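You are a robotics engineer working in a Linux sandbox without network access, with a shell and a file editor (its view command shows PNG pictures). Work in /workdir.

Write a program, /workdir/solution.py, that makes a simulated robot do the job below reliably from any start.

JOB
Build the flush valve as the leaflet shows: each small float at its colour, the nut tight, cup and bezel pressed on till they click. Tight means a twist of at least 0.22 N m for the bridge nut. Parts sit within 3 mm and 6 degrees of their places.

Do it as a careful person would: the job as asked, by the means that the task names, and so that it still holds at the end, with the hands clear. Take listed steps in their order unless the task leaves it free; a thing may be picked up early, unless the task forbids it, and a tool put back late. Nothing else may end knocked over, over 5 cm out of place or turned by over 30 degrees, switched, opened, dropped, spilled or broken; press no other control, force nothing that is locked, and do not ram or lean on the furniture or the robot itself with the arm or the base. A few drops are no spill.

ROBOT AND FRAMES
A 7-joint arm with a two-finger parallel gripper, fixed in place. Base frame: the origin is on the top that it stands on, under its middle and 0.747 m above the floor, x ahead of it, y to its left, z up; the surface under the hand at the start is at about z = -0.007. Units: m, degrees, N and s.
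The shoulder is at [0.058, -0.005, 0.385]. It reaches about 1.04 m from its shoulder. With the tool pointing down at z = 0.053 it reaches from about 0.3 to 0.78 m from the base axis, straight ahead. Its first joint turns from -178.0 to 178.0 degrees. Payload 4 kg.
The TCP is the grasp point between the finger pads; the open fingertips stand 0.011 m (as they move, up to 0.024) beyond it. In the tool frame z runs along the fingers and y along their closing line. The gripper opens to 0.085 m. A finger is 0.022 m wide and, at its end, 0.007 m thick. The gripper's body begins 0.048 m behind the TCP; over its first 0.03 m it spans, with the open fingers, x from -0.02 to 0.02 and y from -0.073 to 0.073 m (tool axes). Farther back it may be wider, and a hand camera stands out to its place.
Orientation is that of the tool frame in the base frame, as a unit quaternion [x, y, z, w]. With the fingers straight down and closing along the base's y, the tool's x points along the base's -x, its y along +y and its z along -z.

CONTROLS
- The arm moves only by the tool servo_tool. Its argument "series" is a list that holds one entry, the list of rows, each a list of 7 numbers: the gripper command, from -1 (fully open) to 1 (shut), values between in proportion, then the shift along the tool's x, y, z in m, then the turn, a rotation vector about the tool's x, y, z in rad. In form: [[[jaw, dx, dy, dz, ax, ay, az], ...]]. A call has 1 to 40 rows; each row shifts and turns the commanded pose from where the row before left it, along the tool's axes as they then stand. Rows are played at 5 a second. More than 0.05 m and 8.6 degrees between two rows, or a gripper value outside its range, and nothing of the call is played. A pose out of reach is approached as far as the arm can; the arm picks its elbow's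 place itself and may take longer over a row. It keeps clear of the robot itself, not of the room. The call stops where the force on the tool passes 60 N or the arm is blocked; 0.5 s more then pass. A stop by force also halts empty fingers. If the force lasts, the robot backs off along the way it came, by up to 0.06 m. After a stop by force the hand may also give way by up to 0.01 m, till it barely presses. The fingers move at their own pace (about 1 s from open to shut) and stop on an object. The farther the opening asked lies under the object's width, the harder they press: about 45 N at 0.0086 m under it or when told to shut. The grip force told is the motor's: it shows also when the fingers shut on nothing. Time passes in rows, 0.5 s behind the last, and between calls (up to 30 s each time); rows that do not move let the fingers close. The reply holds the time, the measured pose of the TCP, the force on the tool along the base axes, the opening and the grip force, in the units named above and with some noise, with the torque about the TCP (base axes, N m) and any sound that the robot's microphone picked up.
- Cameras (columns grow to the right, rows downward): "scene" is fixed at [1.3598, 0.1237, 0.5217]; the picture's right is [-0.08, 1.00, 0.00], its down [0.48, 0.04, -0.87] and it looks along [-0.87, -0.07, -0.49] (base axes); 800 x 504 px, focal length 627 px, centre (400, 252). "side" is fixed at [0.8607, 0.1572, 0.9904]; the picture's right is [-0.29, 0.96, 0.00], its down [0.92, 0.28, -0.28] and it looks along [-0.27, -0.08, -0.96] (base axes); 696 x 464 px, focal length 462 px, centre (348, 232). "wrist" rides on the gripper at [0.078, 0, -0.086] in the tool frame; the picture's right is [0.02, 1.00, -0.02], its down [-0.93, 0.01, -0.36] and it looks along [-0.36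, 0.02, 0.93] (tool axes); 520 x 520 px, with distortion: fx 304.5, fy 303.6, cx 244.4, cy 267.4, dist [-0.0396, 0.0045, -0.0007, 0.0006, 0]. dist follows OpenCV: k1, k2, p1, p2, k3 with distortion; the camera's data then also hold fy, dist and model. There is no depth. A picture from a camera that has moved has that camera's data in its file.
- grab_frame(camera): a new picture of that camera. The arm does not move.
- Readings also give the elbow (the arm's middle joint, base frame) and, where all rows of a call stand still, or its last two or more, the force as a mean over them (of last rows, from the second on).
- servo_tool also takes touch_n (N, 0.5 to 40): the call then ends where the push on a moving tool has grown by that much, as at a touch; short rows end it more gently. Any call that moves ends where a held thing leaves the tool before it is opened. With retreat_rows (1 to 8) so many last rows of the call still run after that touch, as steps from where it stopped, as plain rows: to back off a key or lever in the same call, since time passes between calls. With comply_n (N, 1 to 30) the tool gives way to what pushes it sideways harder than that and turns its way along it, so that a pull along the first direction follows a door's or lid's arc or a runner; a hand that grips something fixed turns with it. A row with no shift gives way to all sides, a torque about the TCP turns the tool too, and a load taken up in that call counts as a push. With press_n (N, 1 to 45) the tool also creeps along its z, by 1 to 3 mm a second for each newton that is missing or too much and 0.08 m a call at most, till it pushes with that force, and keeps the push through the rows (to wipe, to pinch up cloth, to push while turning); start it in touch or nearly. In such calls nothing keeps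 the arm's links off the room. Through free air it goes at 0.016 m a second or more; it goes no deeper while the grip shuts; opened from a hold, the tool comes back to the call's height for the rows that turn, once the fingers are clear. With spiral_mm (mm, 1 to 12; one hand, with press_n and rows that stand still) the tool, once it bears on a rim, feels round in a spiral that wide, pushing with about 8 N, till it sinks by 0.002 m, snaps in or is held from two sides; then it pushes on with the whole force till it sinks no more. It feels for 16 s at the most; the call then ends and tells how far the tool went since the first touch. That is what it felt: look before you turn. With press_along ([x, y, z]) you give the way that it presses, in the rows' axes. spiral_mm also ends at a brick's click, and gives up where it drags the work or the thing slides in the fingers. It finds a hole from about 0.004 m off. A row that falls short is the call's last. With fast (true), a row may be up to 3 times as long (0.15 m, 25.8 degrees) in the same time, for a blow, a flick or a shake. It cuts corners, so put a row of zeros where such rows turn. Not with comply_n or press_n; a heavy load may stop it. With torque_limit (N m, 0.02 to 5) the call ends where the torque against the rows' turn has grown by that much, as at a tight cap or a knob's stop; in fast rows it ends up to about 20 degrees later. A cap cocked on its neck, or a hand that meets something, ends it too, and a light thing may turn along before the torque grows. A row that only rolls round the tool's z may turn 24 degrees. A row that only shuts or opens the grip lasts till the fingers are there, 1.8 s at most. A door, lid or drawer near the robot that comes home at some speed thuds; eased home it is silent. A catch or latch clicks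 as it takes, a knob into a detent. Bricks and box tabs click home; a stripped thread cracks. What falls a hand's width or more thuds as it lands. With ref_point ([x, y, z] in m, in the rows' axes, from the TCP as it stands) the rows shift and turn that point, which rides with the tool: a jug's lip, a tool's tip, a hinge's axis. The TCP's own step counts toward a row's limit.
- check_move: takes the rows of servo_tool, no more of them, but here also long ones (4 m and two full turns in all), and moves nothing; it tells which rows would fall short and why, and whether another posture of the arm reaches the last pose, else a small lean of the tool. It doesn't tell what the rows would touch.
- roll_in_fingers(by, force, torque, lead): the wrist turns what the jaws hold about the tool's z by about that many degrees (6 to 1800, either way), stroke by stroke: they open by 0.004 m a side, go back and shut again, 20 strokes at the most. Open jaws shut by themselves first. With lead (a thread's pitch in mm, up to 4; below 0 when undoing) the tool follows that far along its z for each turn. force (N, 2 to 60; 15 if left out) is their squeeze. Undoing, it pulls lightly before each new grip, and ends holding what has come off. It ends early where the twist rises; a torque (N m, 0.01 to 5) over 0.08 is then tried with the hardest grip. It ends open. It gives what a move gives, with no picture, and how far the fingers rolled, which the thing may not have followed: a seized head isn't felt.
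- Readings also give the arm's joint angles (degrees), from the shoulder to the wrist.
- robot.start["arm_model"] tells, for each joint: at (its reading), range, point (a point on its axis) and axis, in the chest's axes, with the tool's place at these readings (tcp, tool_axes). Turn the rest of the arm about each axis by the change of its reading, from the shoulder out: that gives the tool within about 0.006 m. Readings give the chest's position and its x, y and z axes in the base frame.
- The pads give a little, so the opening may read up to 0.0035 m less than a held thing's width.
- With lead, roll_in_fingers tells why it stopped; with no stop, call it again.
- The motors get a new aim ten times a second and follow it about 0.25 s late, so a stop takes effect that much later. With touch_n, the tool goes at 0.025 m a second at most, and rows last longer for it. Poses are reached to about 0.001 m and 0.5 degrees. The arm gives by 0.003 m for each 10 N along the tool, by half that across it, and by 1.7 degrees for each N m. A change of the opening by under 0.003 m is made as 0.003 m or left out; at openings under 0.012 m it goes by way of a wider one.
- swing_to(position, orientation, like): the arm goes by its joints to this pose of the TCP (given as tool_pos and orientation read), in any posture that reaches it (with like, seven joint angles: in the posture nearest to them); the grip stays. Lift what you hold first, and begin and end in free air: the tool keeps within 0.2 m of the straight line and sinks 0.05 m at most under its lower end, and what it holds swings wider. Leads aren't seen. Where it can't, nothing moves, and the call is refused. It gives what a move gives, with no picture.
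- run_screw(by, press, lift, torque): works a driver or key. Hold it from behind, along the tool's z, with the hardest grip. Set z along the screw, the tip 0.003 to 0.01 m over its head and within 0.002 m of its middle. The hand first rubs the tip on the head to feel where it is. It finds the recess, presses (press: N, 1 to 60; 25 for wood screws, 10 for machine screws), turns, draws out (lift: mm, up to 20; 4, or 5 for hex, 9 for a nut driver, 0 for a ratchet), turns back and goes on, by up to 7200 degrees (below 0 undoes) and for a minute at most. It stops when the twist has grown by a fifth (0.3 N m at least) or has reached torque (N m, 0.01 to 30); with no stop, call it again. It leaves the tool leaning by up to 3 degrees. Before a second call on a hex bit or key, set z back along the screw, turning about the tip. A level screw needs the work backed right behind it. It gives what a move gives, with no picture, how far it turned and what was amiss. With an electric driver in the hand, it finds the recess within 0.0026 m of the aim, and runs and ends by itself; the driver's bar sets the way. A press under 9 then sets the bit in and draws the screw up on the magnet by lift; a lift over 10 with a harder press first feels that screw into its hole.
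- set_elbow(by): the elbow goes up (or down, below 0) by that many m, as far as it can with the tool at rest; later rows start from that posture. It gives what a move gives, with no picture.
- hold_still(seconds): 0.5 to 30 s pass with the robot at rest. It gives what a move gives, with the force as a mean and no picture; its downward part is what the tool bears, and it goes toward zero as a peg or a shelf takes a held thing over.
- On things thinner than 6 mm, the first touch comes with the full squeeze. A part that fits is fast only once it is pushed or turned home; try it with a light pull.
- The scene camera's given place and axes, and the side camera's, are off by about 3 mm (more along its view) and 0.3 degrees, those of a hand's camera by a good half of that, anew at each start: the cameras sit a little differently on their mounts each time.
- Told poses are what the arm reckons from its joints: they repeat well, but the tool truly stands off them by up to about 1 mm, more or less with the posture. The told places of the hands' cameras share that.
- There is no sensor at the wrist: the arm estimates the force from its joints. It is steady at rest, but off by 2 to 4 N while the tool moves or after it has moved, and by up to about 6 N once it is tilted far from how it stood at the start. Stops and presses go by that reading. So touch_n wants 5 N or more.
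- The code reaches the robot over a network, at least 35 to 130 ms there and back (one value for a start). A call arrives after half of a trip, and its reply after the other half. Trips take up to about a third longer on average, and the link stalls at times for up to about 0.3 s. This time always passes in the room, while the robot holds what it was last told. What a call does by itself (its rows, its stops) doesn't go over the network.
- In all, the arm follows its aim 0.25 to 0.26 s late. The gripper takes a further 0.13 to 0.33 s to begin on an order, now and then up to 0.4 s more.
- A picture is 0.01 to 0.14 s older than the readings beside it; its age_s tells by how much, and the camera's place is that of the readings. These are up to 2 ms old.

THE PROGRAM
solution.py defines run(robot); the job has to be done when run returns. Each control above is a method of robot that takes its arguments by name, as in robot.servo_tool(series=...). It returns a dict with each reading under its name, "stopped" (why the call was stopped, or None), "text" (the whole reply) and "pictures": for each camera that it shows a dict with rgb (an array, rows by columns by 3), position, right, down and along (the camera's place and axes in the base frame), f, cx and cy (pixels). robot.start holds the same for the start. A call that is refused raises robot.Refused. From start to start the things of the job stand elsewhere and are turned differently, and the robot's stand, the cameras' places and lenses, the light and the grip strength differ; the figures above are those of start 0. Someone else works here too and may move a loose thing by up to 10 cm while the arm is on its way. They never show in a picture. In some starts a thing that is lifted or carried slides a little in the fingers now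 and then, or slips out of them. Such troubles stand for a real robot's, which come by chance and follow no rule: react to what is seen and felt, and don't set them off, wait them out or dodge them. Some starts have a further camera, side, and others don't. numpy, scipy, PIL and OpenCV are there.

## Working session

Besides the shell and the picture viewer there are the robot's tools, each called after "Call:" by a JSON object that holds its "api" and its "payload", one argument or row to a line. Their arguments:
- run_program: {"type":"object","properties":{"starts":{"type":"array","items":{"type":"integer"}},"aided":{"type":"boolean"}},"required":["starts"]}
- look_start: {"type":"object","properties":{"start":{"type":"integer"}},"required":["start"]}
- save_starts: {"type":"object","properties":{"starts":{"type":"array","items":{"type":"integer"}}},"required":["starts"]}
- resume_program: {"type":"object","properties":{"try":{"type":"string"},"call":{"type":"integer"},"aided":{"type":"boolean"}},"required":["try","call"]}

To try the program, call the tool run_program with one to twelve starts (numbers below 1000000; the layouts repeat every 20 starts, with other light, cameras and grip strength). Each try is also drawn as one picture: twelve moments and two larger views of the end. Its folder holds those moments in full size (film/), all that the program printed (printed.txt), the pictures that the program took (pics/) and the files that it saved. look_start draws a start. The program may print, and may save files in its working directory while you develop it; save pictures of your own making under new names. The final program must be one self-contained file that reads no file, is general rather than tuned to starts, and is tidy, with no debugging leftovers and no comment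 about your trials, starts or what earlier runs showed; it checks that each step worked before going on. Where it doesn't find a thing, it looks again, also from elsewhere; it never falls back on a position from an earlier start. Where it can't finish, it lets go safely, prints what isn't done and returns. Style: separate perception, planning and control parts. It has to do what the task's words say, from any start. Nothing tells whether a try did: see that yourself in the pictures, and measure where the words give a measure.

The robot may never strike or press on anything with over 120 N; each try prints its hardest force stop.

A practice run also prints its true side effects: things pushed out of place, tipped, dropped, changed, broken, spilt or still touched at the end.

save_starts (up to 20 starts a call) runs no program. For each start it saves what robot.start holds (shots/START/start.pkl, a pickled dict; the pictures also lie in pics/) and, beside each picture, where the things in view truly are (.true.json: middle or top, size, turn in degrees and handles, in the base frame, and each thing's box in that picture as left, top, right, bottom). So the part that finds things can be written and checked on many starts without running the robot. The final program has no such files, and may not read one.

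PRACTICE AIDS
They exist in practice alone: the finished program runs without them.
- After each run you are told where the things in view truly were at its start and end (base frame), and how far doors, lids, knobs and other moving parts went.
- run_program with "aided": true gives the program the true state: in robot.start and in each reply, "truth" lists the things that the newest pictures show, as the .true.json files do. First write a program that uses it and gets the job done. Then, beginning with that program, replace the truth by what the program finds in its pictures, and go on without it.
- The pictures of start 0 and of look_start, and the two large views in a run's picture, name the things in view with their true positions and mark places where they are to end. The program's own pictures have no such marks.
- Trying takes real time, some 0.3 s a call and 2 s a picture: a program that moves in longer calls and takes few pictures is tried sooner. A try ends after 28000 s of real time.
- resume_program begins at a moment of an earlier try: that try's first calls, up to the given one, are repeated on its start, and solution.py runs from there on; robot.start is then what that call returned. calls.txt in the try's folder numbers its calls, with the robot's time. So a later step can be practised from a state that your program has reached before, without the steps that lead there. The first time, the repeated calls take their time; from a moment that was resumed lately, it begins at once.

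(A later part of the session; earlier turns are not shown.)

```bash
cd /workdir && cat src/26_find.py src/25_topview.py
```

```text
FOUND, BODY_SHOWN, STILL_THERE = 0.62, 0.55, 0.45
REACH_AREA = (-0.35, -1.05), (1.1, 1.05)
WIDE_REACHES = (6, 5, 4, 3, 2, 1.5)
FIXED_CAMERA_ERROR = 18 * MM


def half_turn(step):
    return np.arange(0, 180, step) * DEG


def colour_angle(seen, colour):
    return np.arccos(np.minimum(unit(seen + 8) @ unit(np.add(colour, 8.0)), 1))


def colour_doubt(solid, colour, pictures, others=()):
    """How much (from 0 up) the solid's colour in the pictures speaks against its being the thing of that colour."""
    core = solid.to_base(solid.shape.core())
    seen = np.vstack([picture.colours(picture.project(core[picture.shows(core, others)])) for picture in pictures])
    angle = colour_angle(np.median(seen, 0), colour) if len(seen) else 0.0
    return max(angle - 13 * DEG, angle / 20) / (20 * DEG)


def share_in_view(solid, pictures, others=()):
    core = solid.to_base(solid.shape.core())
    return max(picture.shows(core, others, border=8).mean() for picture in pictures)


def refine(solid, pictures, others=(), across=2 * MM, height=0.5 * MM, lean=0.0, growth=0.0, reaches=(4, 3, 2, 1.5)):
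    """The solid moved to where the pictures show it, within the given freedoms, and the fit."""
    yaw = 3 * DEG if len(solid.shape.boxes) or abs(solid.axis[2]) < 0.9 else 0.0

    def place(values, _=None):
        return solid.moved(values[:3], values[3:6], solid.middle, values[6])

    fit = fit_edges(place, [across, across, height, lean, lean, yaw, growth], pictures, others, reaches)
    return place(fit.values), fit


def likeness(part, solid, pictures, others=()):
    """How well (up to 1) the pictures show the part at the solid's place; each of them may be a little off."""
    fits = [refine(solid, [picture], others, 0.5 * MM, 0.0, reaches=(2, 1.5))[1] for picture in pictures]
    support = sum(fit.support * fit.shown for fit in fits) / max(sum(fit.shown for fit in fits), 1)
    return support - colour_doubt(solid, part.colour, pictures, others)


def best_shift(solid, pictures, shifts, others=()):
    return solid.moved(shifts[sum(edge_scores(solid, picture, shifts, others) for picture in pictures).argmax()])


def paper_contrast(picture, poses, border, outward, margin):
    """For each pose (x, y, yaw) of a border, how much whiter the picture is just inside it than just outside."""
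    whiteness = np.log(cv2.morphologyEx(picture.smooth.min(-1), cv2.MORPH_CLOSE, np.ones((11, 11))) + 10)
    margin = margin if picture.hand else max(margin, FIXED_CAMERA_ERROR)
    shifts, rots = (poses * FLAT)[:, None], turns_about(UP, -poses[:, 2])
    inner, outer = (picture.project((border + side * margin * outward) @ rots + shifts) for side in (-1, 1))
    steps = np.clip((sample(whiteness, inner) - sample(whiteness, outer)) / 0.3, -1, 1) - 0.3
    return (steps * sample(picture.clear, inner) * sample(picture.clear, outer)).mean(1)


def find_leaflet(pictures, table_z):
    """The sloping leaflet, or None. The best of many poses are narrowed down to where its border shows."""
    sheet = Solid(LEAFLET, UP * (table_z + 2 * MM), turn((LEAFLET_SLOPE, 0, 0)))
    (left, right), (bottom, top), _ = LEAFLET.boxes[0]
    corners = sheet.to_base([(left, bottom, 0), (right, bottom, 0), (right, top, 0), (left, top, 0)])
    sides = [(a + (b - a) / 8, b + (a - b) / 8) for a, b in zip(corners, np.roll(corners, -1, 0))]
    border, tangents = segments(sides, 0.05)
    outward = np.cross(tangents, sheet.axis)
    poses = np.vstack([grid(0.8, 0.04) + (0.3, 0, yaw) for yaw in np.arange(0, 360, 10) * DEG])
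    nudges = np.vstack([grid(1, 0.5) + UP * yaw for yaw in np.linspace(-4, 4, 5)])
    for margin in np.array([40, 25, 16, 10, 7, 5]) * MM:
        scores = sum(paper_contrast(picture, poses, border, outward, margin) for picture in pictures)
        best = poses[np.argsort(-scores)[:150]]
        poses = (best[:, None] + margin * nudges).reshape(-1, 3)
    return sheet.moved(best[0] * FLAT, best[0] * UP) if scores.max() > 0.2 else None


def find_trays(view, yaws, count):
    """Likely trays in a view at the height of their rims, each with its score."""
    def sides(yaw, half_gap, half_length):
        ends = [[(side * x, -half_length, 0), (side * x, half_length, 0)]
                for side in (-1, 1) for x in (half_gap, half_gap - 4 * MM)]
        return view.match(*segments(np.array(ends) @ turn(-UP * yaw), view.cell))

    widths, lengths = (np.arange(low, high, view.cell) for low, high in TRAY_HALF_SIZES)
    scores, sizes = [], []
    for yaw in yaws:
        long = np.array([sides(yaw, width, lengths[0] - 0.01) for width in widths])
        short = np.array([sides(yaw + np.pi / 2, length, widths[0] - 0.01) for length in lengths])
        scores.append((long.max(0) + short.max(0)) / 2)
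        sizes.append(np.uint8([long.argmax(0), short.argmax(0)]))
    trays = []
    for point, layer, score in view.peaks(scores, count, 2 * widths[0]):
        width, length = sizes[layer][(..., *view.cell_of(point))]
        rim = tray_rim(widths[width], lengths[length])
        trays.append((Solid(rim, point - UP * TRAY_RIM, turn(UP * yaws[layer])), score))
    return trays


def find_body(pictures, place, area):
    """The valve's body, or None. When it is first found, its size and the table's height are measured too."""
    known = place.body is not None
    view = TopView(pictures, area, place.table_z + PLATE.height, 3 * MM)
    guesses = [guess for scale in ([place.scale] if known else [0.93, 0.98, 1.03, 1.08])
               for guess in view.search(Solid(PLATE, UP * place.table_z, scale=scale), half_turn(4), 4)]
    guesses.sort(key=lambda guess: colour_doubt(guess[0], PLATE_COLOUR, pictures) - guess[1])
    best, best_support = None, BODY_SHOWN if known else STILL_THERE
    for plate, _ in guesses[:4]:
        body = replace(plate, shape=BODY)
        if known and body.rot[:, 0] @ place.body.rot[:, 0] < 0:
            body = body.moved(spin=UP * np.pi)
        fitted, freedom = place.with_body(body).valve()[1:], {} if known else {"height": 5 * MM, "growth": 0.03}
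        body = best_shift(body, pictures, grid(6 * MM, MM), fitted)
        body, fit = refine(body, pictures, fitted, 4 * MM, reaches=WIDE_REACHES, **freedom)
        if fit.support > best_support:
            best, best_support = body, fit.support
    return best


def read_marks(body, picture):
    """How much redder the mark at the body's +x end is than the one at its -x end; 0 where they don't show."""
    xs, zs = (ticks.ravel() for ticks in np.meshgrid(np.linspace(-5, 5, 5), np.linspace(21, 27, 4)))
    side, redness = np.sign(body.to_local(picture.eye)[1]), []
    for end in (-ROD_OFFSET, ROD_OFFSET):
        patch = body.to_base(np.c_[end + xs, 0 * xs + 12 * side, zs] * MM)
        if not picture.shows(patch).all():
            return 0.0
        red, green, _ = picture.colours(picture.project(patch)).mean(0)
        redness.append((red - green) / (red + green))
    return redness[1] - redness[0]


def standing_sightings(part, pictures, place, area, others):
    """Places in the area where the part seems to stand, each with its merit."""
    level = place.table_z + TRAY_FLOOR / 2
    upright = Solid(part.shape, UP * level, scale=place.scale)
    view = TopView(pictures, area, upright.top[2], 1.2 * MM)
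    for guess, score in view.search(upright, [0.0] if part.is_round else half_turn(4), 3):
        guess = guess.moved(UP * (place.ground(guess.middle) - level))
        taken = any(overlap(guess, other) for other in others)
        if score > 0.45 and colour_doubt(guess, part.colour, pictures) < 0.4 and not taken:
            solid, _ = refine(best_shift(guess, pictures, grid(4 * MM, 0.8 * MM), others), pictures, others)
            if share_in_view(solid, pictures, others) > 0.5:
                yield likeness(part, solid, pictures, others), solid


def overlap(solid, other):
    """Whether two things can't both be where they are said to be."""
    return other.distance(np.linspace(solid.pos, solid.top, 7)[1:-1]).min() < 1.5 * MM


def update_parts(place, pictures, area, parts):
    """Checks the places of the loose parts, and looks for the given ones standing anywhere else in the area."""
    confirmed = {}
    for part, solid in list(place.loose.items()):
        others = place.solids(without=part)
        if share_in_view(solid, pictures, others) > 0.8:
            solid, _ = refine(solid, pictures, others, height=0.2 * MM)
            if likeness(part, solid, pictures, others) > STILL_THERE:
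                confirmed[part] = solid
            else:
                place.forget(part)
    others = place.fixtures + place.valve() + list(confirmed.values())
    sightings = [(*sighting, part) for part in parts if part not in confirmed
                 for sighting in standing_sightings(part, pictures, place, area, others)]
    for merit, solid, part in sorted(sightings, key=lambda sighting: -sighting[0]):
        elsewhere = part in confirmed or level_distance(place.loose.get(part, solid).pos, solid.pos) > 0.13
        if merit > FOUND and not elsewhere and not any(overlap(solid, other) for other in confirmed.values()):
            confirmed[part] = solid
    place.loose.update(confirmed)
    return confirmed


def measure_body(place, pictures):
    """The body where nearby pictures show it, and the fit.

    The camera is known best near the fingers, so a small turn of the whole view about them is fitted along.
    """
    def placed(values):
        return place.body.moved(values[:3], UP * values[3])

    def seen(values, picture):
        return placed(values).moved(spin=values[4:], about=picture.hand.pos)

    spread = [2 * MM, 2 * MM, 0.3 * MM, 1.5 * DEG] + [0.05 * DEG] * 3
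    fit = fit_edges(seen, spread, pictures, place.valve()[1:], WIDE_REACHES)
    return placed(fit.values), fit


def gauge_body(body, pictures):
    """The body with its size and height, and the turn about the TCP (tool frame) with which the camera shows it."""
    def placed(values):
        return body.moved(values[:3], UP * values[3], growth=values[4])

    def seen(values, picture):
        return placed(values).moved(spin=picture.hand.rot @ values[5:], about=picture.hand.pos)

    pictures = [picture for picture in pictures if share_in_view(body, [picture]) > 0.5
                and refine(body, [picture], across=0.5 * MM)[1].support > BODY_SHOWN]
    fit = fit_edges(seen, [2 * MM] * 3 + [DEG, 0.01] + [0.15 * DEG] * 3, pictures, reaches=WIDE_REACHES)
    return placed(fit.values), fit.values[5:]


def find_in_grip(part, solid, picture):
    """The part as the fingers have closed on it, or None. They centre it, and may squeeze a soft one aside."""
    closing = picture.hand.rot[:, 1]
    solid = solid.moved(closing * ((picture.hand.pos - solid.middle) @ closing))
    if part.is_soft:
        solid = best_shift(solid, [picture], grid(4 * MM, 0.4 * MM))
    solid, fit = refine(solid, [picture], across=MM, height=0.0)
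    return solid if fit.support - colour_doubt(solid, part.colour, [picture]) > 0.2 else None


def find_on_post(part, pictures, place):
    """The part where it sits on its post, be that at its seat or stuck higher up, and the fit."""
    place.move_body(measure_body(place, pictures)[0])
    others = [place.seat(other) for other in place.fitted if other is not part] + [place.body]
    guesses = [place.seat(part, height) for height in np.arange(part.seat, part.entry + 3, 2.0)]
    shifts = grid(1.6 * MM, 0.8 * MM)
    guesses.sort(key=lambda guess: sum(edge_scores(guess, picture, shifts, others) for picture in pictures).max())
    found = [refine(place.seat(part), pictures, others, MM, MM, 0.5 * DEG)]
    for guess in guesses[-3:]:
        solid, fit = refine(guess, pictures, others, 2 * MM, 3 * MM, 6 * DEG, reaches=WIDE_REACHES * 2)
        found.append((solid, replace(fit, support=0.85 * fit.support)))
    return max(found, key=lambda each: each[1].support)


def measure_fitted(part, pictures, place):
    """The level shift from a fitted part's seat to where the pictures show it; zero if they don't."""
    seat, others = place.seat(part), [place.seat(other) for other in place.fitted if other is not part]
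    solid = best_shift(seat, pictures, grid(3 * MM, 0.3 * MM), others)
    solid, fit = refine(solid, pictures, others, MM, MM, reaches=(2, 1.5, 1.5))
    return (solid.pos - seat.pos) * FLAT * (fit.support > STILL_THERE)


def is_seated(solid, seat, run):
    return -4 * MM < solid.pos[2] - seat.pos[2] < (3 + run) * MM and solid.lean < 5 * DEG


class TopView:
    """Pictures laid onto a level plane, as a map of the directions of the edges in it."""

    def __init__(self, pictures, area, z, cell):
        low, high = area
        self.z, self.cell = z, cell
        xs, ys = np.arange(low[0], high[0], cell), np.arange(low[1], high[1], cell)
        self.points = np.stack(np.meshgrid(xs, ys, z), -1)[:, :, 0]
        edges = count = 0
        for picture in pictures:
            pixels = picture.project(self.points)
            seen, rgb = (sample(picture.clear, pixels) > 0.9)[..., None], picture.colours(pixels)
            gx, gy = cv2.Sobel(rgb, -1, 1, 0) / 4, cv2.Sobel(rgb, -1, 0, 1) / 4
            # The doubled angle makes an edge count the same whichever side is the brighter.
            doubled = np.stack([(gx * gx - gy * gy).sum(-1), 2 * (gx * gy).sum(-1)], -1)
            power = np.linalg.norm(doubled, axis=-1, keepdims=True)
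            grain = 8 * np.median(power[seen]) + 10 if seen.any() else 1
            edges, count = edges + seen * doubled / (power + grain), count + seen
        self.edges = np.float32(edges / np.maximum(count, 1))

    def cell_of(self, points):
        """The rows and columns of points."""
        cells = np.round((points - self.points[0, 0])[..., 1::-1] / self.cell).astype(int)
        return tuple(np.clip(cells, 0, np.subtract(self.points.shape[:2], 1)).T)

    def cast(self, points, eye):
        """Where points show on the plane when they are seen from `eye`."""
        return eye + (points - eye) * (self.z - eye[2]) / (points - eye)[..., 2:]

    def cast_outline(self, solid, eye):
        """The points and tangents of a solid's outline on the plane."""
        local, tangents, _ = solid.shape.outline(solid.to_local(eye))
        points, ahead = (self.cast(solid.to_base(each), eye) for each in (local, local + MM * tangents))
        return points, (ahead - points) / MM

    def match(self, points, tangents):
        """For each cell, how well an outline put there lies along the edges (up to 1)."""
        cells = np.round(points[:, :2] / self.cell).astype(int)
        reach, (tx, ty) = np.abs(cells).max(0), tangents[:, :2].T
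        kernel = np.zeros((2 * reach[1] + 1, 2 * reach[0] + 1, 2), np.float32)
        np.add.at(kernel, tuple((cells + reach).T[::-1]), np.c_[ty * ty - tx * tx, -2 * tx * ty] / (tx @ tx + ty @ ty))
        return sum(cv2.filter2D(self.edges[..., k], -1, kernel[..., k], borderType=cv2.BORDER_CONSTANT) for k in (0, 1))

    def peaks(self, scores, count, apart):
        """The best cells of a stack of score maps: for each its point, its layer and its score."""
        best, layers = np.max(scores, 0), np.argmax(scores, 0)
        found = []
        for _ in range(count):
            row, column = np.unravel_index(best.argmax(), best.shape)
            found.append((self.points[row, column], layers[row, column], float(best[row, column])))
            cv2.circle(best, (int(column), int(row)), int(apart / self.cell), -1.0, -1)
        return found

    def search(self, solid, yaws, count):
        """Likely places of a solid, which stands over the origin, by its edges at the height of the plane."""
        local, tangents, _ = solid.shape.outline(solid.to_local(100 * UP))
        points, tangents = solid.to_base(local), tangents @ solid.rot.T
        level = np.abs(points[:, 2] - self.z) < (1.5 * MM if abs(solid.axis[2]) > 0.9 else solid.radius)
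        scores = [self.match(points[level] @ turn(-UP * yaw), tangents[level] @ turn(-UP * yaw)) for yaw in yaws]
        return [(solid.moved(point * FLAT, UP * yaws[layer], np.zeros(3)), score)
                for point, layer, score in self.peaks(scores, count, solid.radius)]


def around(point, reach):
    return point - reach, point + reach


def segments(ends, step):
    """Points along straight segments, with their tangents."""
    runs = [np.linspace(a, b, int(np.linalg.norm(b - a) / step)) for a, b in ends]
    return np.vstack(runs), np.vstack([np.tile(unit(run[-1] - run[0]), (len(run), 1)) for run in runs])
```

```bash
cd /workdir && cat src/36_grasps.py src/34_views.py
```

```text
TILTS = np.radians([-30, -20, -10, 0, 10, 20, 30, 38, 45])
STEEP_TILTS = np.radians([-55, -50, -45, -35, 50, 55, 60, 65, 70])
RESCUE_TILTS = np.radians([-52, -37, -22, -7, 8, 23, 38, 53, 68])
PICK_GAP, RELEASE_GAP, TIGHT_GAP, HOVER = 6 * MM, 4 * MM, 2 * MM, 0.08


def held_by_ends(grasp):
    return abs(grasp.axis[1]) > 0.7


def jaw_opening(part, grasp, gap=0.0):
    """The opening that leaves a gap beside a part. Taken from its underside, a part is held at its widest."""
    width = 2 * grasp.radius if grasp.axis[2] > 0 else part.width * MM * grasp.scale
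    return min((grasp.height if held_by_ends(grasp) else width) + 2 * gap, FULL_OPENING)


def upright_tilt(grasp):
    """The tilt of the hand at which what it holds is upright."""
    return np.arctan2(grasp.axis[0], -grasp.axis[2])


def working_hand(part, grasp, gap):
    """The room that the hand takes up between holding the part and standing open around it."""
    return np.unique(np.vstack([hand_balls(jaw_opening(part, grasp, each)) for each in (0, gap)]), axis=0)


def holding(part, scale, tilt, lean=0.0):
    """The part in the tool frame when a hand with that tilt to its axis takes it from where it rests at that lean.

    On a lying part the pads must not stand out beyond its side, which rests on the ground. A soft part
    is taken near the pads' corners, so that it bulges evenly round them.
    """
    rot, side = tool_frame(0, tilt), np.copysign(PAD_HALF_WIDTH, tilt)
    solid = Solid(part.shape, np.zeros(3), scale=scale)
    offset = PAD_HALF_WIDTH * (np.cos(tilt) - abs(np.sin(tilt))) ** (3 if part.is_soft else 1)
    height = part.grip_height * MM * scale
    if lean > 135 * DEG:
        solid, height = solid.upside_down(), 2.5 * MM
    elif lean > 45 * DEG:
        offset = max(offset, 2 * PAD_HALF_WIDTH * np.cos(tilt) - part.width * MM * scale / 2 + 2.5 * MM, 0)
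        height = min(height, solid.height - 9 * MM - offset * abs(np.tan(tilt)))
    corner = rot @ (-side, 0, tip_reach(jaw_opening(part, solid.seen_from(np.zeros(3), rot))))
    return solid.moved(corner + (np.sign(side) * offset, 0, -height)).seen_from(np.zeros(3), rot)


def tool_pose(grasp, solid):
    """The tool's pose that puts what it holds at the solid's place."""
    rot = solid.rot @ grasp.rot.T
    return solid.pos - rot @ grasp.pos, rot


def spun(part, solid, flips=False):
    """The solid turned in the ways that leave it looking the same."""
    ends = [solid] + [solid.upside_down()] * (flips and part.fits_either_way_up)
    return [end.moved(spin=end.axis * angle) for end in ends for angle in (HEADINGS if part.is_round else (0, np.pi))]


def nearest_tool_pose(part, grasp, solid, rot):
    """Of the tool poses that put a held part at the solid's place, the one turned least from `rot`."""
    now = grasp.carried_by(np.zeros(3), rot)
    solid = max(spun(part, solid, flips=True), key=lambda each: (each.rot * now.rot).sum())
    if part.is_round:
        solid = solid.moved(spin=solid.axis * (turn_vector(now.rot @ solid.rot.T) @ solid.axis))
    return tool_pose(grasp, solid)


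def sighting_spots(above, rot):
    """Two places behind a place over the valve, from which the camera sees the valve past the fingers."""
    back, aside = unit(np.cross(rot[:, 1], UP)), unit(rot[:, 1] * FLAT)
    return [above + 0.05 * back + side * 0.04 * aside for side in (-1, 1)]


def plan_placings(space, part, grasp):
    """Ways to put a held part on its post, best first.

    Each path has two places to sight the post from, the place over it and the lowest that the hand can reach.
    A hand that leans far back has none, since its camera would not see the valve's body.
    """
    place, reaches = space.place, []
    if held_by_ends(grasp) or not -25 * DEG < upright_tilt(grasp) < 75 * DEG:
        return []
    balls, obstacles = working_hand(part, grasp, RELEASE_GAP), place.obstacles(part, 2 * MM)
    # Squeezed out of round, a soft part rubs on the tube, so it is let go just below the shoulder.
    end = SHOULDER_TOP - 8 if part.is_soft else part.seat + part.run
    lifts = np.linspace(1, 0, 24) ** 1.5 * (part.entry - end + 5) * MM * place.scale
    engaged = lifts <= (lifts[0] - 13 * MM if part.fastening == "loose" else 0)
    for seat in spun(part, place.seat(part, end)):
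        pos, rot = tool_pose(grasp, seat)
        room = np.minimum.accumulate(space.room(pos + lifts[:, None] * UP, rot, balls, obstacles))
        lowest = min((balls_at(balls, pos, rot)[:, 2] - balls[:, 3]).min(), seat.pos[2])
        for least in (0.0, 3 * MM):
            if (engaged & (room > least)).any():
                slide, over = lifts[room > least].min(), pos + lifts[0] * UP
                sights = sighting_spots(pos + UP * (place.valve_top() + 0.02 - lowest), rot)
                reaches.append(Reach(np.array([*sights, over, pos + slide * UP]), rot, (slide / 0.035) ** 2, grasp))
    return space.rank(reaches, balls, obstacles)


def plan_wiggle(pos, rot, middle):
    """Tool poses a little under the given one that swing to and fro about the upright line through `middle`."""
    turns = turns_about(UP, 16 * DEG * np.sin(np.linspace(0, 2 * np.pi, 33)))
    return middle - 1.5 * MM * UP + turns @ (pos - middle), turns @ rot


def from_above(pos):
    return pos + np.linspace(HOVER, 0, 5)[:, None] * UP


def grasp_choices(part, solid):
    """Ways to hold a part, each with its cost, cheapest first: at any tilt, also higher up or off its middle."""
    stands, shifts = solid.lean < 45 * DEG, [(0, 0, 0)]
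    if not part.is_round:
        shifts += [(along, 0, 0) for along in (-20, 20, -40, 40)]
    elif stands and part.grip_height < 10 and part.shape.height > 18 * MM:
        shifts += [(0, 0, 11 - part.grip_height)]
    choices = []
    for tilt in TILTS if stands else STEEP_TILTS:
        grasp = holding(part, solid.scale, tilt, solid.lean)
        for shift in shifts:
            cost = stands * abs(tilt - part.best_tilt) / (15 * DEG) + abs(shift[0]) / 20 + shift[2] / 3
            choices.append((cost, grasp.moved(-grasp.rot @ shift * MM)))
    return sorted(choices, key=lambda choice: choice[0])


def pick_obstacles(place, part):
    solid = place.loose[part]
    by_valve = place.body.distance(solid.middle[None])[0] < solid.radius + 0.02
    return place.obstacles(part, MM if by_valve else 8 * MM)


def count_alike(rot, others):
    return sum((rot * other).sum() > 2.8 for other in others)


def plan_picks(space, part, failed):
    """Ways to take a loose part that let the hand put it on its post, or else stand it up, best first.

    Hand orientations like those that have failed before come last.
    """
    solid, options = space.place.loose[part], []
    fallen = solid.lean > 45 * DEG
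    for cost, grasp in grasp_choices(part, solid):
        if options and cost > options[0].cost:
            break
        picks, poses = [], [tool_pose(grasp, each) for each in spun(part, solid, flips=fallen)]
        for gap, pinch in ((PICK_GAP, 0), (TIGHT_GAP, 2)):
            reaches = []
            for pos, rot in poses:
                slant, failures = abs(rot[2, 1]), count_alike(rot, failed)
                reaches.append(Reach(from_above(pos), rot, cost + pinch + 10 * slant + 3 * failures, grasp, gap))
            picks += space.rank(reaches, working_hand(part, grasp, gap), pick_obstacles(space.place, part))
        if picks:
            onward = [reach.cost for reach in plan_placings(space, part, grasp)]
            if not onward:
                onward = [reach.cost + 10 for reach in plan_set_downs(space, part, grasp, solid.middle)]
            options += [replace(pick, cost=pick.cost + onward[0]) for pick in picks if onward]
            options.sort(key=lambda option: option.cost)
    return options


def pads_bear(part, grasp):
    """Whether the pads just touch the part at the opening that is meant for this grasp."""
    opening = jaw_opening(part, grasp)
    face = grid(PAD_HALF_WIDTH, MM, (1, 0, 0), UP) + (0, opening / 2, tip_reach(opening) - PAD_HALF_WIDTH)
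    return abs(grasp.distance(face).min()) < 0.5 * MM


def rescue_poses(part, solid):
    """Tool poses that bring a corner of the pads onto the part, each with a cost for being off its middle."""
    upright = part.is_round and abs(solid.axis[2]) > 0.7
    along = solid.axis * (solid.height / 2 - 3 * MM) if part.is_round else solid.rot[:, 0] * 0.05
    for heading, tilt in product(HEADINGS if upright else bearing(along) + HEADINGS[::6], RESCUE_TILTS):
        rot = tool_frame(heading, tilt)
        grasp = solid.seen_from(solid.middle, rot)
        corner = rot @ (-np.copysign(7 * MM, tilt), 0, tip_reach(jaw_opening(part, grasp)) - 4 * MM)
        shifts = np.outer(np.linspace(-1, 1, 5), along)
        if held_by_ends(grasp):
            shifts = solid.radius * grid(0.7, 0.35, rot[:, 0], rot[:, 2])
        for shift in shifts:
            yield np.linalg.norm(shift) / 0.01, solid.middle + shift - corner, rot


def plan_rescues(space, part, failed):
    """Ways to get any hold at all on a part that has fallen where it can't be taken properly, best first."""
    solid, by_opening = space.place.loose[part], {}
    for cost, pos, rot in rescue_poses(part, solid):
        reach = Reach(from_above(pos), rot, cost + 3 * count_alike(rot, failed), solid.seen_from(pos, rot), TIGHT_GAP)
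        if pads_bear(part, reach.grasp):
            by_opening.setdefault(jaw_opening(part, reach.grasp), []).append(reach)
    obstacles, options = pick_obstacles(space.place, part), []
    for reaches in by_opening.values():
        options += space.rank(reaches, working_hand(part, reaches[0].grasp, TIGHT_GAP), obstacles)
    return sorted(options, key=lambda option: option.cost)


def pick_is_clear(space, part, reach):
    balls = working_hand(part, reach.grasp, reach.gap)
    return space.room(reach.path, reach.rot, balls, pick_obstacles(space.place, part)).min() > -1.5 * MM


def plan_drags(space, part):
    """Ways to draw a hemmed-in part into the open, with a corner of the shut fingertips in its bore."""
    solid, obstacles = space.place.loose[part], space.place.obstacles(part)
    if solid.lean > 10 * DEG or part.post != "tube" or part is CENTRE_BUTTON or space.place.is_on_valve(solid):
        return []
    rim, shifts = solid.to_base(solid.shape.outline(UP)[0]), grid(0.02, 0.005)
    shift = shifts[clearances(rim + shifts[:, None], 0.0, obstacles).argmax()]
    reaches = []
    for heading in HEADINGS:
        for tilt in (35 * DEG, -30 * DEG):
            rot = tool_frame(heading, tilt)
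            corner = rot @ (-np.copysign(PAD_HALF_WIDTH, tilt), 0, tip_reach(0))
            pos = solid.top - 3.5 * MM * UP - corner - 1.5 * MM * unit(rot[:, 2] * FLAT)
            reaches.append(Reach(np.array([pos + HOVER * UP, pos, pos + shift]), rot))
    return space.rank(reaches, hand_balls(0), obstacles)


def fingertip_gap(part, scale):
    """The opening that sets both fingertips on a fitted part's top, clear of whatever stands out of it."""
    gaps = {CUP: 38.2, RING_BUTTON: 23, CENTRE_BUTTON: 2, BEZEL: 44.6}
    return gaps.get(part, 31 if part.post == "tube" else 10) * MM * scale


def plan_pushes(space, part, solid):
    """The fingers' opening, and ways to come down on a part that has caught on its post."""
    place, reaches, opening = space.place, [], fingertip_gap(part, space.place.scale)
    for heading, tilt in product(HEADINGS, np.array([0, 20, 38]) * DEG):
        rot = tool_frame(heading, tilt)
        tip = rot @ (-PAD_HALF_WIDTH * np.sign(tilt), 0, tip_reach(opening))
        pos = place.seat(part).pos * FLAT + UP * solid.highest - tip
        reaches.append(Reach(np.linspace(pos * FLAT + UP * (place.valve_top() + 0.05), pos, 6), rot, 3 * tilt))
    return opening, space.rank(reaches, hand_balls(opening), place.obstacles(part, 0.0))


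def plan_fastenings(space, part):
    """The fingers' opening, and ways to come down along a fitted part's axis: round the nut, or onto a rim."""
    place, rest = space.place, space.place.seat(part, part.seat + part.run)
    if part.fastening == "screwed":
        grasp = holding(part, place.scale, 0.0)
        opening, (pos, _) = jaw_opening(part, grasp, RELEASE_GAP), tool_pose(grasp, rest)
    else:
        opening = fingertip_gap(part, place.scale)
        pos = rest.top + tip_reach(opening) * UP
    above = rest.pos * FLAT + UP * (place.valve_top() + 0.05)
    reaches = [Reach(np.array([above, *sighting_spots(above, rot), pos]), rot) for rot in map(tool_frame, HEADINGS)]
    return opening, space.rank(reaches, hand_balls(opening), [Obstacle(solid, 0.02) for solid in place.fixtures])


def resting_tilts(grasp):
    """Tilts of the hand at which a held part comes to stand, or else to lie, when it is let go; each with its lean."""
    if held_by_ends(grasp):
        return [(0.0, np.pi / 2)]
    upright, tipping = upright_tilt(grasp), np.arctan2(grasp.radius, grasp.height / 2)
    tilts = [(upright, 0.0)] + [(tilt, abs(wrap(tilt - upright))) for tilt in STEEP_TILTS if abs(upright) > 50 * DEG]
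    tilts = [(tilt, lean) for tilt, lean in tilts if lean < tipping]
    if tipping < 66 * DEG:
        tilts += [(wrap(upright + side * np.pi / 2), np.pi / 2) for side in (-1, 1)]
    tilts += [(wrap(upright + np.pi), np.pi)]
    return [(tilt, lean) for tilt, lean in tilts if abs(tilt) < 75 * DEG]


def free_spots(place, part, near):
    """Spots on the trays, or between them and a point, that have room for a part.

    The near, roomy and easily reached ones come first, and those beside anything tall last.
    """
    spots = [near]
    for tray in place.trays:
        spots += [spot for spot in tray.to_base(grid(0.15, 0.025)) if place.ground(spot) > place.table_z]
        spots += list(np.linspace(near, tray.pos, 7)[1:-1])
    spots = np.array([spot * FLAT + UP * place.ground(spot) for spot in spots])
    radius = part.width * MM * place.scale / 2
    room = AMPLE_ROOM + clearances(spots[:, None] + 5 * MM * UP, radius + AMPLE_ROOM, place.obstacles(part))
    shelter = np.maximum(0.13 - np.min([solid.distance(spots) for solid in (place.body, *place.fixtures)], 0), 0)
    stretch = np.abs(np.linalg.norm(spots * FLAT, axis=1) - Space.EASY_RADIUS)
    costs = np.linalg.norm((spots - near) * FLAT, axis=1) / 0.12 + stretch / 0.06 + shelter / 0.012 - room / 0.01
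    return [spots[k] for k in np.argsort(costs) if room[k] > 0]


def plan_set_downs(space, part, grasp, near):
    """Ways to set a held part down on a free spot, as nearly upright as the hand can."""
    spots, tilts = free_spots(space.place, part, near), resting_tilts(grasp)
    balls = np.r_[working_hand(part, grasp, PICK_GAP), hand_balls(0, grasp)]
    for chosen in (spots[:8], spots[8:32]):
        reaches = []
        for (rank, spot), (tilt, lean), heading in product(enumerate(chosen), tilts, HEADINGS[::2]):
            rot = tool_frame(heading, tilt)
            solid = grasp.carried_by(np.zeros(3), rot)
            pos = spot - solid.middle + UP * (solid.highest - solid.middle[2] + MM)
            reaches.append(Reach(from_above(pos), rot, rank / 4 + lean / (5 * DEG)))
        reaches = space.rank(reaches, balls, space.place.obstacles(part))
        if reaches:
            break
    return reaches


HEADINGS = np.arange(0, 360, 15) * DEG


def plan_views(space, mount, eye, points):
    """Ways to hold the camera at `eye` so that it shows the points, best first."""
    fingers, reaches = Shape(boxes=finger_boxes(FULL_OPENING)), []
    aim, best_ray = unit(np.mean(points, 0) - eye), unit(mount.axes[2] - 0.2 * mount.axes[1])
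    for heading in HEADINGS:
        for tilt in np.arange(-20, 71, 10) * DEG:
            rot = tool_frame(heading, tilt)
            pos, off_axis = eye - rot @ mount.eye, np.arccos(min(aim @ rot @ best_ray, 1))
            if off_axis < 25 * DEG:
                missed = 1 - mount.would_show(points, Solid(fingers, pos, rot)).mean()
                reaches.append(Reach(pos[None], rot, 10 * missed + 2 * off_axis))
    return space.rank(reaches, hand_balls(FULL_OPENING) + (0, 0, 0, 0.01), space.place.obstacles())
```

```bash
cd /workdir && cat src/42_pilot.py src/32_space.py src/28_hold.py
```

```text
class PartLost(StepFailed):
    """The part is no longer between the fingers."""


class NoWay(StepFailed):
    """The hand can't get to where it is wanted."""


class Pilot:
    """Takes the hand, with its camera and whatever it holds, safely about the workplace."""

    CLEAR_HEIGHT = 0.4

    def __init__(self, robot):
        self.arm, self.place, self.hold = Arm(robot), Workplace(), None
        self.space = Space(Kinematics(robot.start), self.place)
        self.mount = CameraMount(robot.start["pictures"]["wrist"], self.arm)
        self.mount.measure_by_pads(robot.start["pictures"]["wrist"], self.arm.opening)

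    def held(self):
        return self.hold.solid.carried_by(self.arm.pos, self.arm.rot)

    def look(self):
        """A picture from the hand's camera. A held part is checked in it."""
        data = self.arm.frame("wrist")
        if self.arm.opening > FULL_OPENING - 0.6 * MM and self.place.body is None:
            self.mount.measure_by_pads(data, self.arm.opening)
        picture = self.mount.picture(data, self.arm)
        if self.hold:
            if self.grip_is_empty() or not self.hold.follow(picture):
                self.place.last_seen[self.hold.part], self.hold = self.held().middle, None
                self.arm.call("hold_still", seconds=2)
                raise PartLost("it slipped out of the fingers")
            picture.held = self.hold.solid.carried_by(picture.hand.pos, picture.hand.rot)
        return picture

    def grip_is_empty(self):
        return self.arm.opening < jaw_opening(self.hold.part, self.hold.solid) - 7 * MM

    def carry_out(self, motion):
        """Runs a motion and returns whether the way was free.

        The robot halts when the load on its fingers fades. That may be a lost part, but also the soft seal
        giving way or the fingertips coming off a rim, so the motion goes on if nothing is missing.
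        """
        for _ in range(4):
            free, halted = motion(), self.arm.let_go
            if self.hold and (halted or self.grip_is_empty()):
                self.look()
            if not halted:
                break
        return free

    def expect_free(self, motion):
        if not self.carry_out(motion):
            raise StepFailed(f"the arm was stopped ({self.arm.reply['stopped']})")

    def feel(self, pos, step, force=7):
        """Moves until something is touched. Returns whether the way was free."""
        return self.carry_out(lambda: self.arm.move(pos, step=step, touch_n=force))

    def move(self, pos, rot=None, step=TRAVEL_STEP):
        self.expect_free(lambda: self.arm.move(pos, rot, step))

    def follow(self, way):
        (spots, rots), arm = way, self.arm

        def onward():
            away = np.linalg.norm(spots - arm.aim_pos, axis=1) + 0.1 * np.linalg.norm(rots - arm.aim_rot, axis=(1, 2))
            first = away.argmin() if arm.let_go else 0
            return arm.follow(spots[first:], rots[first:])

        self.expect_free(onward)

    def rise_to(self, z, step=TRAVEL_STEP):
        if z > self.arm.aim_pos[2]:
            self.move(self.arm.aim_pos * FLAT + UP * z, step=step)

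    def settle(self, pos, rot, sway=4 * MM):
        """Brings the fingertips, or the underside of what they hold, exactly to their place for a pose of the tool.

        The joints stick a little, but alike on the same way, so it comes the same way again with its aim corrected.
        """
        point = self.hold.solid.pos if self.hold else UP * tip_reach(self.arm.opening)
        way = np.outer([1, 1, 0, 0, 0, 0], sway * unit(np.cross(UP, pos))) + np.outer([6, 6, 6, 6, 3, 0], MM * UP)
        aim = pos
        for gain in (1.0, 0.6, 0.6, 0.5, 0.5):
            self.follow((aim + way, np.array([rot] * len(way))))
            miss = FLAT * (self.arm.pos - pos + (self.arm.rot - rot) @ point)
            if np.linalg.norm(miss) < 0.28 * MM:
                return
            aim = aim - gain * miss

    def wiggle(self):
        """Twists the held part to and fro under a light push. Returns whether the arm's joints allowed it."""
        way = plan_wiggle(self.arm.aim_pos, self.arm.aim_rot, self.held().pos)
        possible = self.space.kinematics.can_follow(self.arm.joints, way)
        if possible:
            self.follow(way)
        return possible

    def travel(self, reaches):
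        """Goes to the start of the best of the reaches that the arm can get to, and returns that one."""
        if not reaches:
            raise NoWay("there is no room for the hand")
        balls = hand_balls(self.arm.opening, self.hold and self.hold.solid)
        reach = self.space.route(self.arm, reaches, balls)
        if reach is None:
            self.change_posture(reaches, balls)
            reach = self.space.route(self.arm, reaches, balls)
        if reach is None:
            raise NoWay("the arm has no way there")
        self.follow(reach.way)
        return reach

    def change_posture(self, reaches, balls):
        """High over the table, swings the arm into a posture from which one of the reaches can be had."""
        self.go_clear()
        for pos, rot, joints in self.space.postures_over(reaches, self.CLEAR_HEIGHT, balls):
            if self.carry_out(lambda: self.arm.swing(pos, rot, joints)):
                break

    def go_clear(self):
        """Takes the hand high over the table."""
        spot = Space.EASY_RADIUS * unit(self.arm.pos * FLAT) + UP * self.CLEAR_HEIGHT
        headings = heading_of(self.arm.rot) + np.array([0, 30, -30, 60, -60]) * DEG
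        reaches = [Reach(spot[None], tool_frame(heading, 10 * DEG)) for heading in headings]
        reach = self.space.route(self.arm, reaches, hand_balls(self.arm.opening, self.hold and self.hold.solid))
        if reach is None:
            self.rise_to(self.CLEAR_HEIGHT)
        else:
            self.follow(reach.way)

    def view(self, eye, points):
        """A picture of the points from `eye` or, where the camera can't be there, from higher up and nearer in."""
        easy = Space.EASY_RADIUS * unit(eye * FLAT) + UP * max(eye[2], 0.5)
        for share in (0.0, 0.2, 0.5, 1.0):
            reaches = plan_views(self.space, self.mount, eye + share * (easy - eye), np.atleast_2d(points))
            if len(reaches) > 2:
                break
        self.travel(reaches)
        if self.hold is None and self.arm.jaw > -1:
            self.arm.grip(FULL_OPENING)
        return self.look()


TRAVEL_STEP, TRAVEL_TURN, LEAST_SLACK, AMPLE_ROOM = 0.025, 7 * DEG, 1.5 * DEG, 0.02


def fill_with_balls(shape):
    """Balls (x, y, z, radius) that fill a shape's boxes, with bare points on their corners."""
    balls = []
    for box in shape.boxes:
        sizes = box[:, 1] - box[:, 0]
        radius = sizes.min() / 2
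        counts = 1 + np.ceil((sizes / radius - 2) / 1.6 - 1e-6).astype(int)
        ticks = [np.linspace(low + radius, high - radius, count) for (low, high), count in zip(box, counts)]
        for spots, size in ((ticks, radius), (box, 0.0)):
            balls += [(*centre, size) for centre in np.stack(np.meshgrid(*spots), -1).reshape(-1, 3)]
    return np.array(balls).reshape(-1, 4)


def hand_balls(opening, held=None):
    """The hand, the wrist and what the fingers hold, as balls in the tool frame."""
    balls = [fill_with_balls(Shape(boxes=HAND_BOXES + finger_boxes(opening))),
             [(0, 0, -z, 0.042 if z < 0.26 else 0.055) for z in np.arange(0.115, 0.33, 0.025)]]
    if held is not None:
        rim = held.to_base(held.shape.outline(-UP)[0][::3])
        balls.append(np.c_[rim, np.zeros(len(rim))])
    return np.vstack(balls)


def clearances(centres, radii, obstacles):
    """For each set of balls (first axis), the least room beyond the obstacles' margins."""
    radii, points = np.broadcast_to(radii, centres.shape[:-1]).ravel(), centres.reshape(-1, 3)
    room, lows, highs = np.full(len(points), AMPLE_ROOM), points.T - radii, points.T + radii
    for obstacle in obstacles:
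        low, high = obstacle.solid.bounds(obstacle.margin + AMPLE_ROOM)
        near = np.flatnonzero(np.all([(highs[k] > low[k]) & (lows[k] < high[k]) for k in range(3)], 0))
        if len(near):
            room[near] = np.minimum(room[near], obstacle.solid.distance(points[near]) - radii[near] - obstacle.margin)
    return room.reshape(len(centres), -1).min(1)


def balls_at(balls, pos, rot):
    """The balls' centres with the tool at each pose."""
    return pos[..., None, :] + balls[:, :3] @ np.swapaxes(rot, -1, -2)


def straight(start, end, rot):
    """Poses along a line, without the first."""
    spots = np.linspace(start, end, 2 + int(np.linalg.norm(end - start) / TRAVEL_STEP))[1:]
    return spots, np.tile(rot, (len(spots), 1, 1))


def arc(start, start_rot, end, end_rot, long_way):
    """Poses round the base from one pose to another, without the first; the hand turns the short or the long way."""
    round_base, turning = bearing(end) - bearing(start), heading_of(end_rot) - heading_of(start_rot)
    twist = wrap(turning - round_base)
    sweep = round_base + twist - long_way * np.copysign(2 * np.pi, twist)
    lean = turn_vector(turn(-UP * turning) @ end_rot @ start_rot.T)
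    radii = np.hypot(*start[:2]), np.hypot(*end[:2])
    length = np.linalg.norm([max(radii) * round_base, radii[1] - radii[0], end[2] - start[2]])
    steps = max(length / TRAVEL_STEP, (abs(sweep) + np.linalg.norm(lean)) / TRAVEL_TURN)
    shares = np.linspace(0, 1, 2 + int(steps))[1:]
    radius, angle, z = (np.array([radii[0], bearing(start), start[2]])
                        + np.outer(shares, [radii[1] - radii[0], round_base, end[2] - start[2]])).T
    return (np.c_[radius * np.cos(angle), radius * np.sin(angle), z],
            np.array([turn(UP * sweep * share) @ turn(lean * share) @ start_rot for share in shares]))


@dataclass
class Reach:
    """Places that the TCP visits in turn with one orientation. `way` holds the poses that lead to the first."""
    path: np.ndarray
    rot: np.ndarray
    cost: float = 0.0
    grasp: Solid = None
    gap: float = 0.0
    way: tuple = None


class Space:
    """Tells where the arm can be, and how it gets there, without touching the things of the workplace."""

    FOREARM_RADIUS = 0.055
    EASY_RADIUS = 0.55

    def __init__(self, kinematics, place):
        self.kinematics, self.place = kinematics, place

    def room(self, pos, rot, balls, obstacles):
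        centres = balls_at(balls, pos, rot)
        lowest = (centres[..., 2] - balls[:, 3]).reshape(len(centres), -1).min(1)
        return np.where(lowest < self.place.table_z, -1.0, clearances(centres, balls[:, 3], obstacles))

    def rank(self, reaches, balls, obstacles):
        """The reaches that are clear and within the joints' ranges, cheapest first."""
        if not reaches:
            return []
        paths, rots = np.array([r.path for r in reaches]), np.array([r.rot for r in reaches])
        room = self.room(paths, rots[:, None], balls, obstacles)
        slack = np.min([self.kinematics.best_slack(paths[:, stage], rots) for stage in range(paths.shape[1])], 0)
        cost = (np.array([r.cost for r in reaches]) + 6 * np.exp(-np.maximum(room, 0) / (4 * MM))
                + 4 * np.exp(-np.maximum(slack, 0) / (6 * DEG)))
        return [replace(reaches[k], cost=cost[k]) for k in np.argsort(cost) if room[k] > 0 and slack[k] > LEAST_SLACK]

    def ways(self, pos, rot, reach, balls):
        """Ways for the hand that go up, across and down to a reach, lowest first.

        Across, they pass over wherever the valve may have been pushed to meanwhile.
        """
        goal, obstacles = reach.path[0], self.place.obstacles()
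        allowed = np.minimum(self.room(np.array([pos, goal]), np.array([rot, reach.rot]), balls, obstacles) - 2 * MM, 0)
        for level in self.place.table_z + np.array([0.0, 0.16, 0.2, 0.23, 0.26, 0.3, 0.35, 0.42]):
            for pull in (0.0, 1.5):
                tops = []
                for end in (pos, goal):
                    rise, inward = max(level - end[2], 0), self.EASY_RADIUS * unit(end * FLAT) - end * FLAT
                    tops.append(end + rise * UP + min(pull * rise, 1) * inward)
                up, down = straight(pos, tops[0], rot), straight(tops[1], goal, reach.rot)
                if any(self.room(*leg, balls, obstacles).min() < least for leg, least in zip((up, down), allowed)):
                    continue
                for long_way in (False, True):
                    across = arc(tops[0], rot, tops[1], reach.rot, long_way)
                    if self.room(*across, balls, obstacles + self.place.valve_range()).min() > 5 * MM:
                        yield tuple(np.concatenate(column) for column in zip(up, across, down))

    def route(self, arm, reaches, balls):
        """The best of the reaches that the arm can get to and go through from where it is, with its way."""
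        options, obstacles = [], self.place.obstacles()
        for reach in reaches[:24]:
            if options and reach.cost > min(option.cost for option in options) - 0.8:
                break
            ways = list(islice(self.ways(arm.aim_pos, arm.aim_rot, reach, balls), 6))
            runs = [(np.r_[spots, reach.path], np.r_[rots, [reach.rot] * len(reach.path)]) for spots, rots in ways]
            for way, (postures, arrived) in zip(ways, self.kinematics.trace(arm.joints, runs)):
                slack = self.kinematics.slack(postures)
                forearm = clearances(self.kinematics.forearm_points(postures), self.FOREARM_RADIUS, obstacles)
                if arrived and slack.min() > min(LEAST_SLACK, slack[0]) - DEG and forearm.min() >= min(0, forearm[0]):
                    strain = len(way[0]) / 60 + 0.5 * (np.abs(postures[-1, 2::2]).max() / (120 * DEG)) ** 4
                    options.append(replace(reach, way=way, cost=reach.cost + strain))
        return min(options, key=lambda option: option.cost, default=None)

    def postures_over(self, reaches, height, balls):
        """Poses high over the reaches, each with a posture from which the arm has a way to them."""
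        for reach in reaches[:12]:
            pos = self.EASY_RADIUS * unit(reach.path[0] * FLAT) + height * UP
            for joints, arrived in zip(*self.kinematics.postures(pos[None], reach.rot[None])):
                arm = SimpleNamespace(aim_pos=pos, aim_rot=reach.rot, joints=joints)
                if arrived and self.kinematics.slack(joints[None])[0] > 0 and self.route(arm, [reach], balls):
                    yield pos, reach.rot, joints


class Hold:
    """A part between the pads. `solid` is its place in the tool frame, kept up to date if it slides.

    A fit in the hand alone is a little off, so `looks` keeps such a fit and only a clear change of it counts.
    """

    def __init__(self, part, solid, picture):
        self.part, self.solid = part, solid.seen_from(picture.hand.pos, picture.hand.rot)
        self.looks, self.support = self.fit(self.solid, picture, 0.5)

    @staticmethod
    def fit(guess, picture, freedom):
        """The guess slid and swung between the pads to where the picture shows it, and its support."""
        def slid(values):
            return guess.moved(values[:3], (0, values[3], 0), guess.middle)

        fit = fit_edges(lambda values, _: slid(values).carried_by(picture.hand.pos, picture.hand.rot),
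                        np.array([MM, 0.05 * MM, MM, DEG]) * freedom, [picture], reaches=(3, 2, 1.5, 1.5))
        return slid(fit.values), fit.support

    def slides(self, picture):
        """Places that the part may have slid to, each with its merit; the farther, the less likely."""
        hand = picture.hand
        shifts = grid(14 * MM, 0.7 * MM, hand.rot[:, 0], hand.rot[:, 2])
        for swing in np.arange(-24, 25, 4) * DEG:
            guess = self.looks.moved(spin=(0, swing, 0), about=self.looks.middle).carried_by(hand.pos, hand.rot)
            scores = edge_scores(guess, picture, shifts) - 8 * np.linalg.norm(shifts, axis=1)
            for start in {scores.argmax(), len(shifts) // 2}:
                looks, support = self.fit(guess.moved(shifts[start]).seen_from(hand.pos, hand.rot), picture, 0.5)
                shift = looks.middle - self.looks.middle
                merit = support - 20 * np.linalg.norm(shift) - 0.4 * np.sqrt(abs(swing))
                yield merit, shift, turn_vector(looks.rot @ self.looks.rot.T)

    def trim(self, picture):
        """Follows a slight creep across the line of sight, in a picture with nothing close behind the part."""
        hand = picture.hand
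        across = unit(np.cross((0, 1, 0), self.looks.middle - hand.to_local(picture.eye)))
        picture = copy.copy(picture)
        picture.held = None
        fit = fit_edges(lambda values, _: self.looks.moved(values * across).carried_by(hand.pos, hand.rot),
                        [0.5 * MM], [picture], reaches=(3, 2, 1.5))
        self.solid, self.looks = self.solid.moved(fit.values * across), self.looks.moved(fit.values * across)

    def follow(self, picture):
        """Follows the part if it has slid. Returns whether it is still in the hand."""
        _, support = self.fit(self.looks, picture, 0.1)
        if support < 0.85 * self.support:
            merit, shift, swing = max(self.slides(picture), key=lambda slide: slide[0])
            if merit > support + 0.08:
                support = merit
                self.solid, self.looks = (solid.moved(shift, swing, solid.middle) for solid in (self.solid, self.looks))
        shown = self.looks.carried_by(picture.hand.pos, picture.hand.rot)
        return support - colour_doubt(shown, self.part.colour, [picture]) > 0.25 * self.support
```

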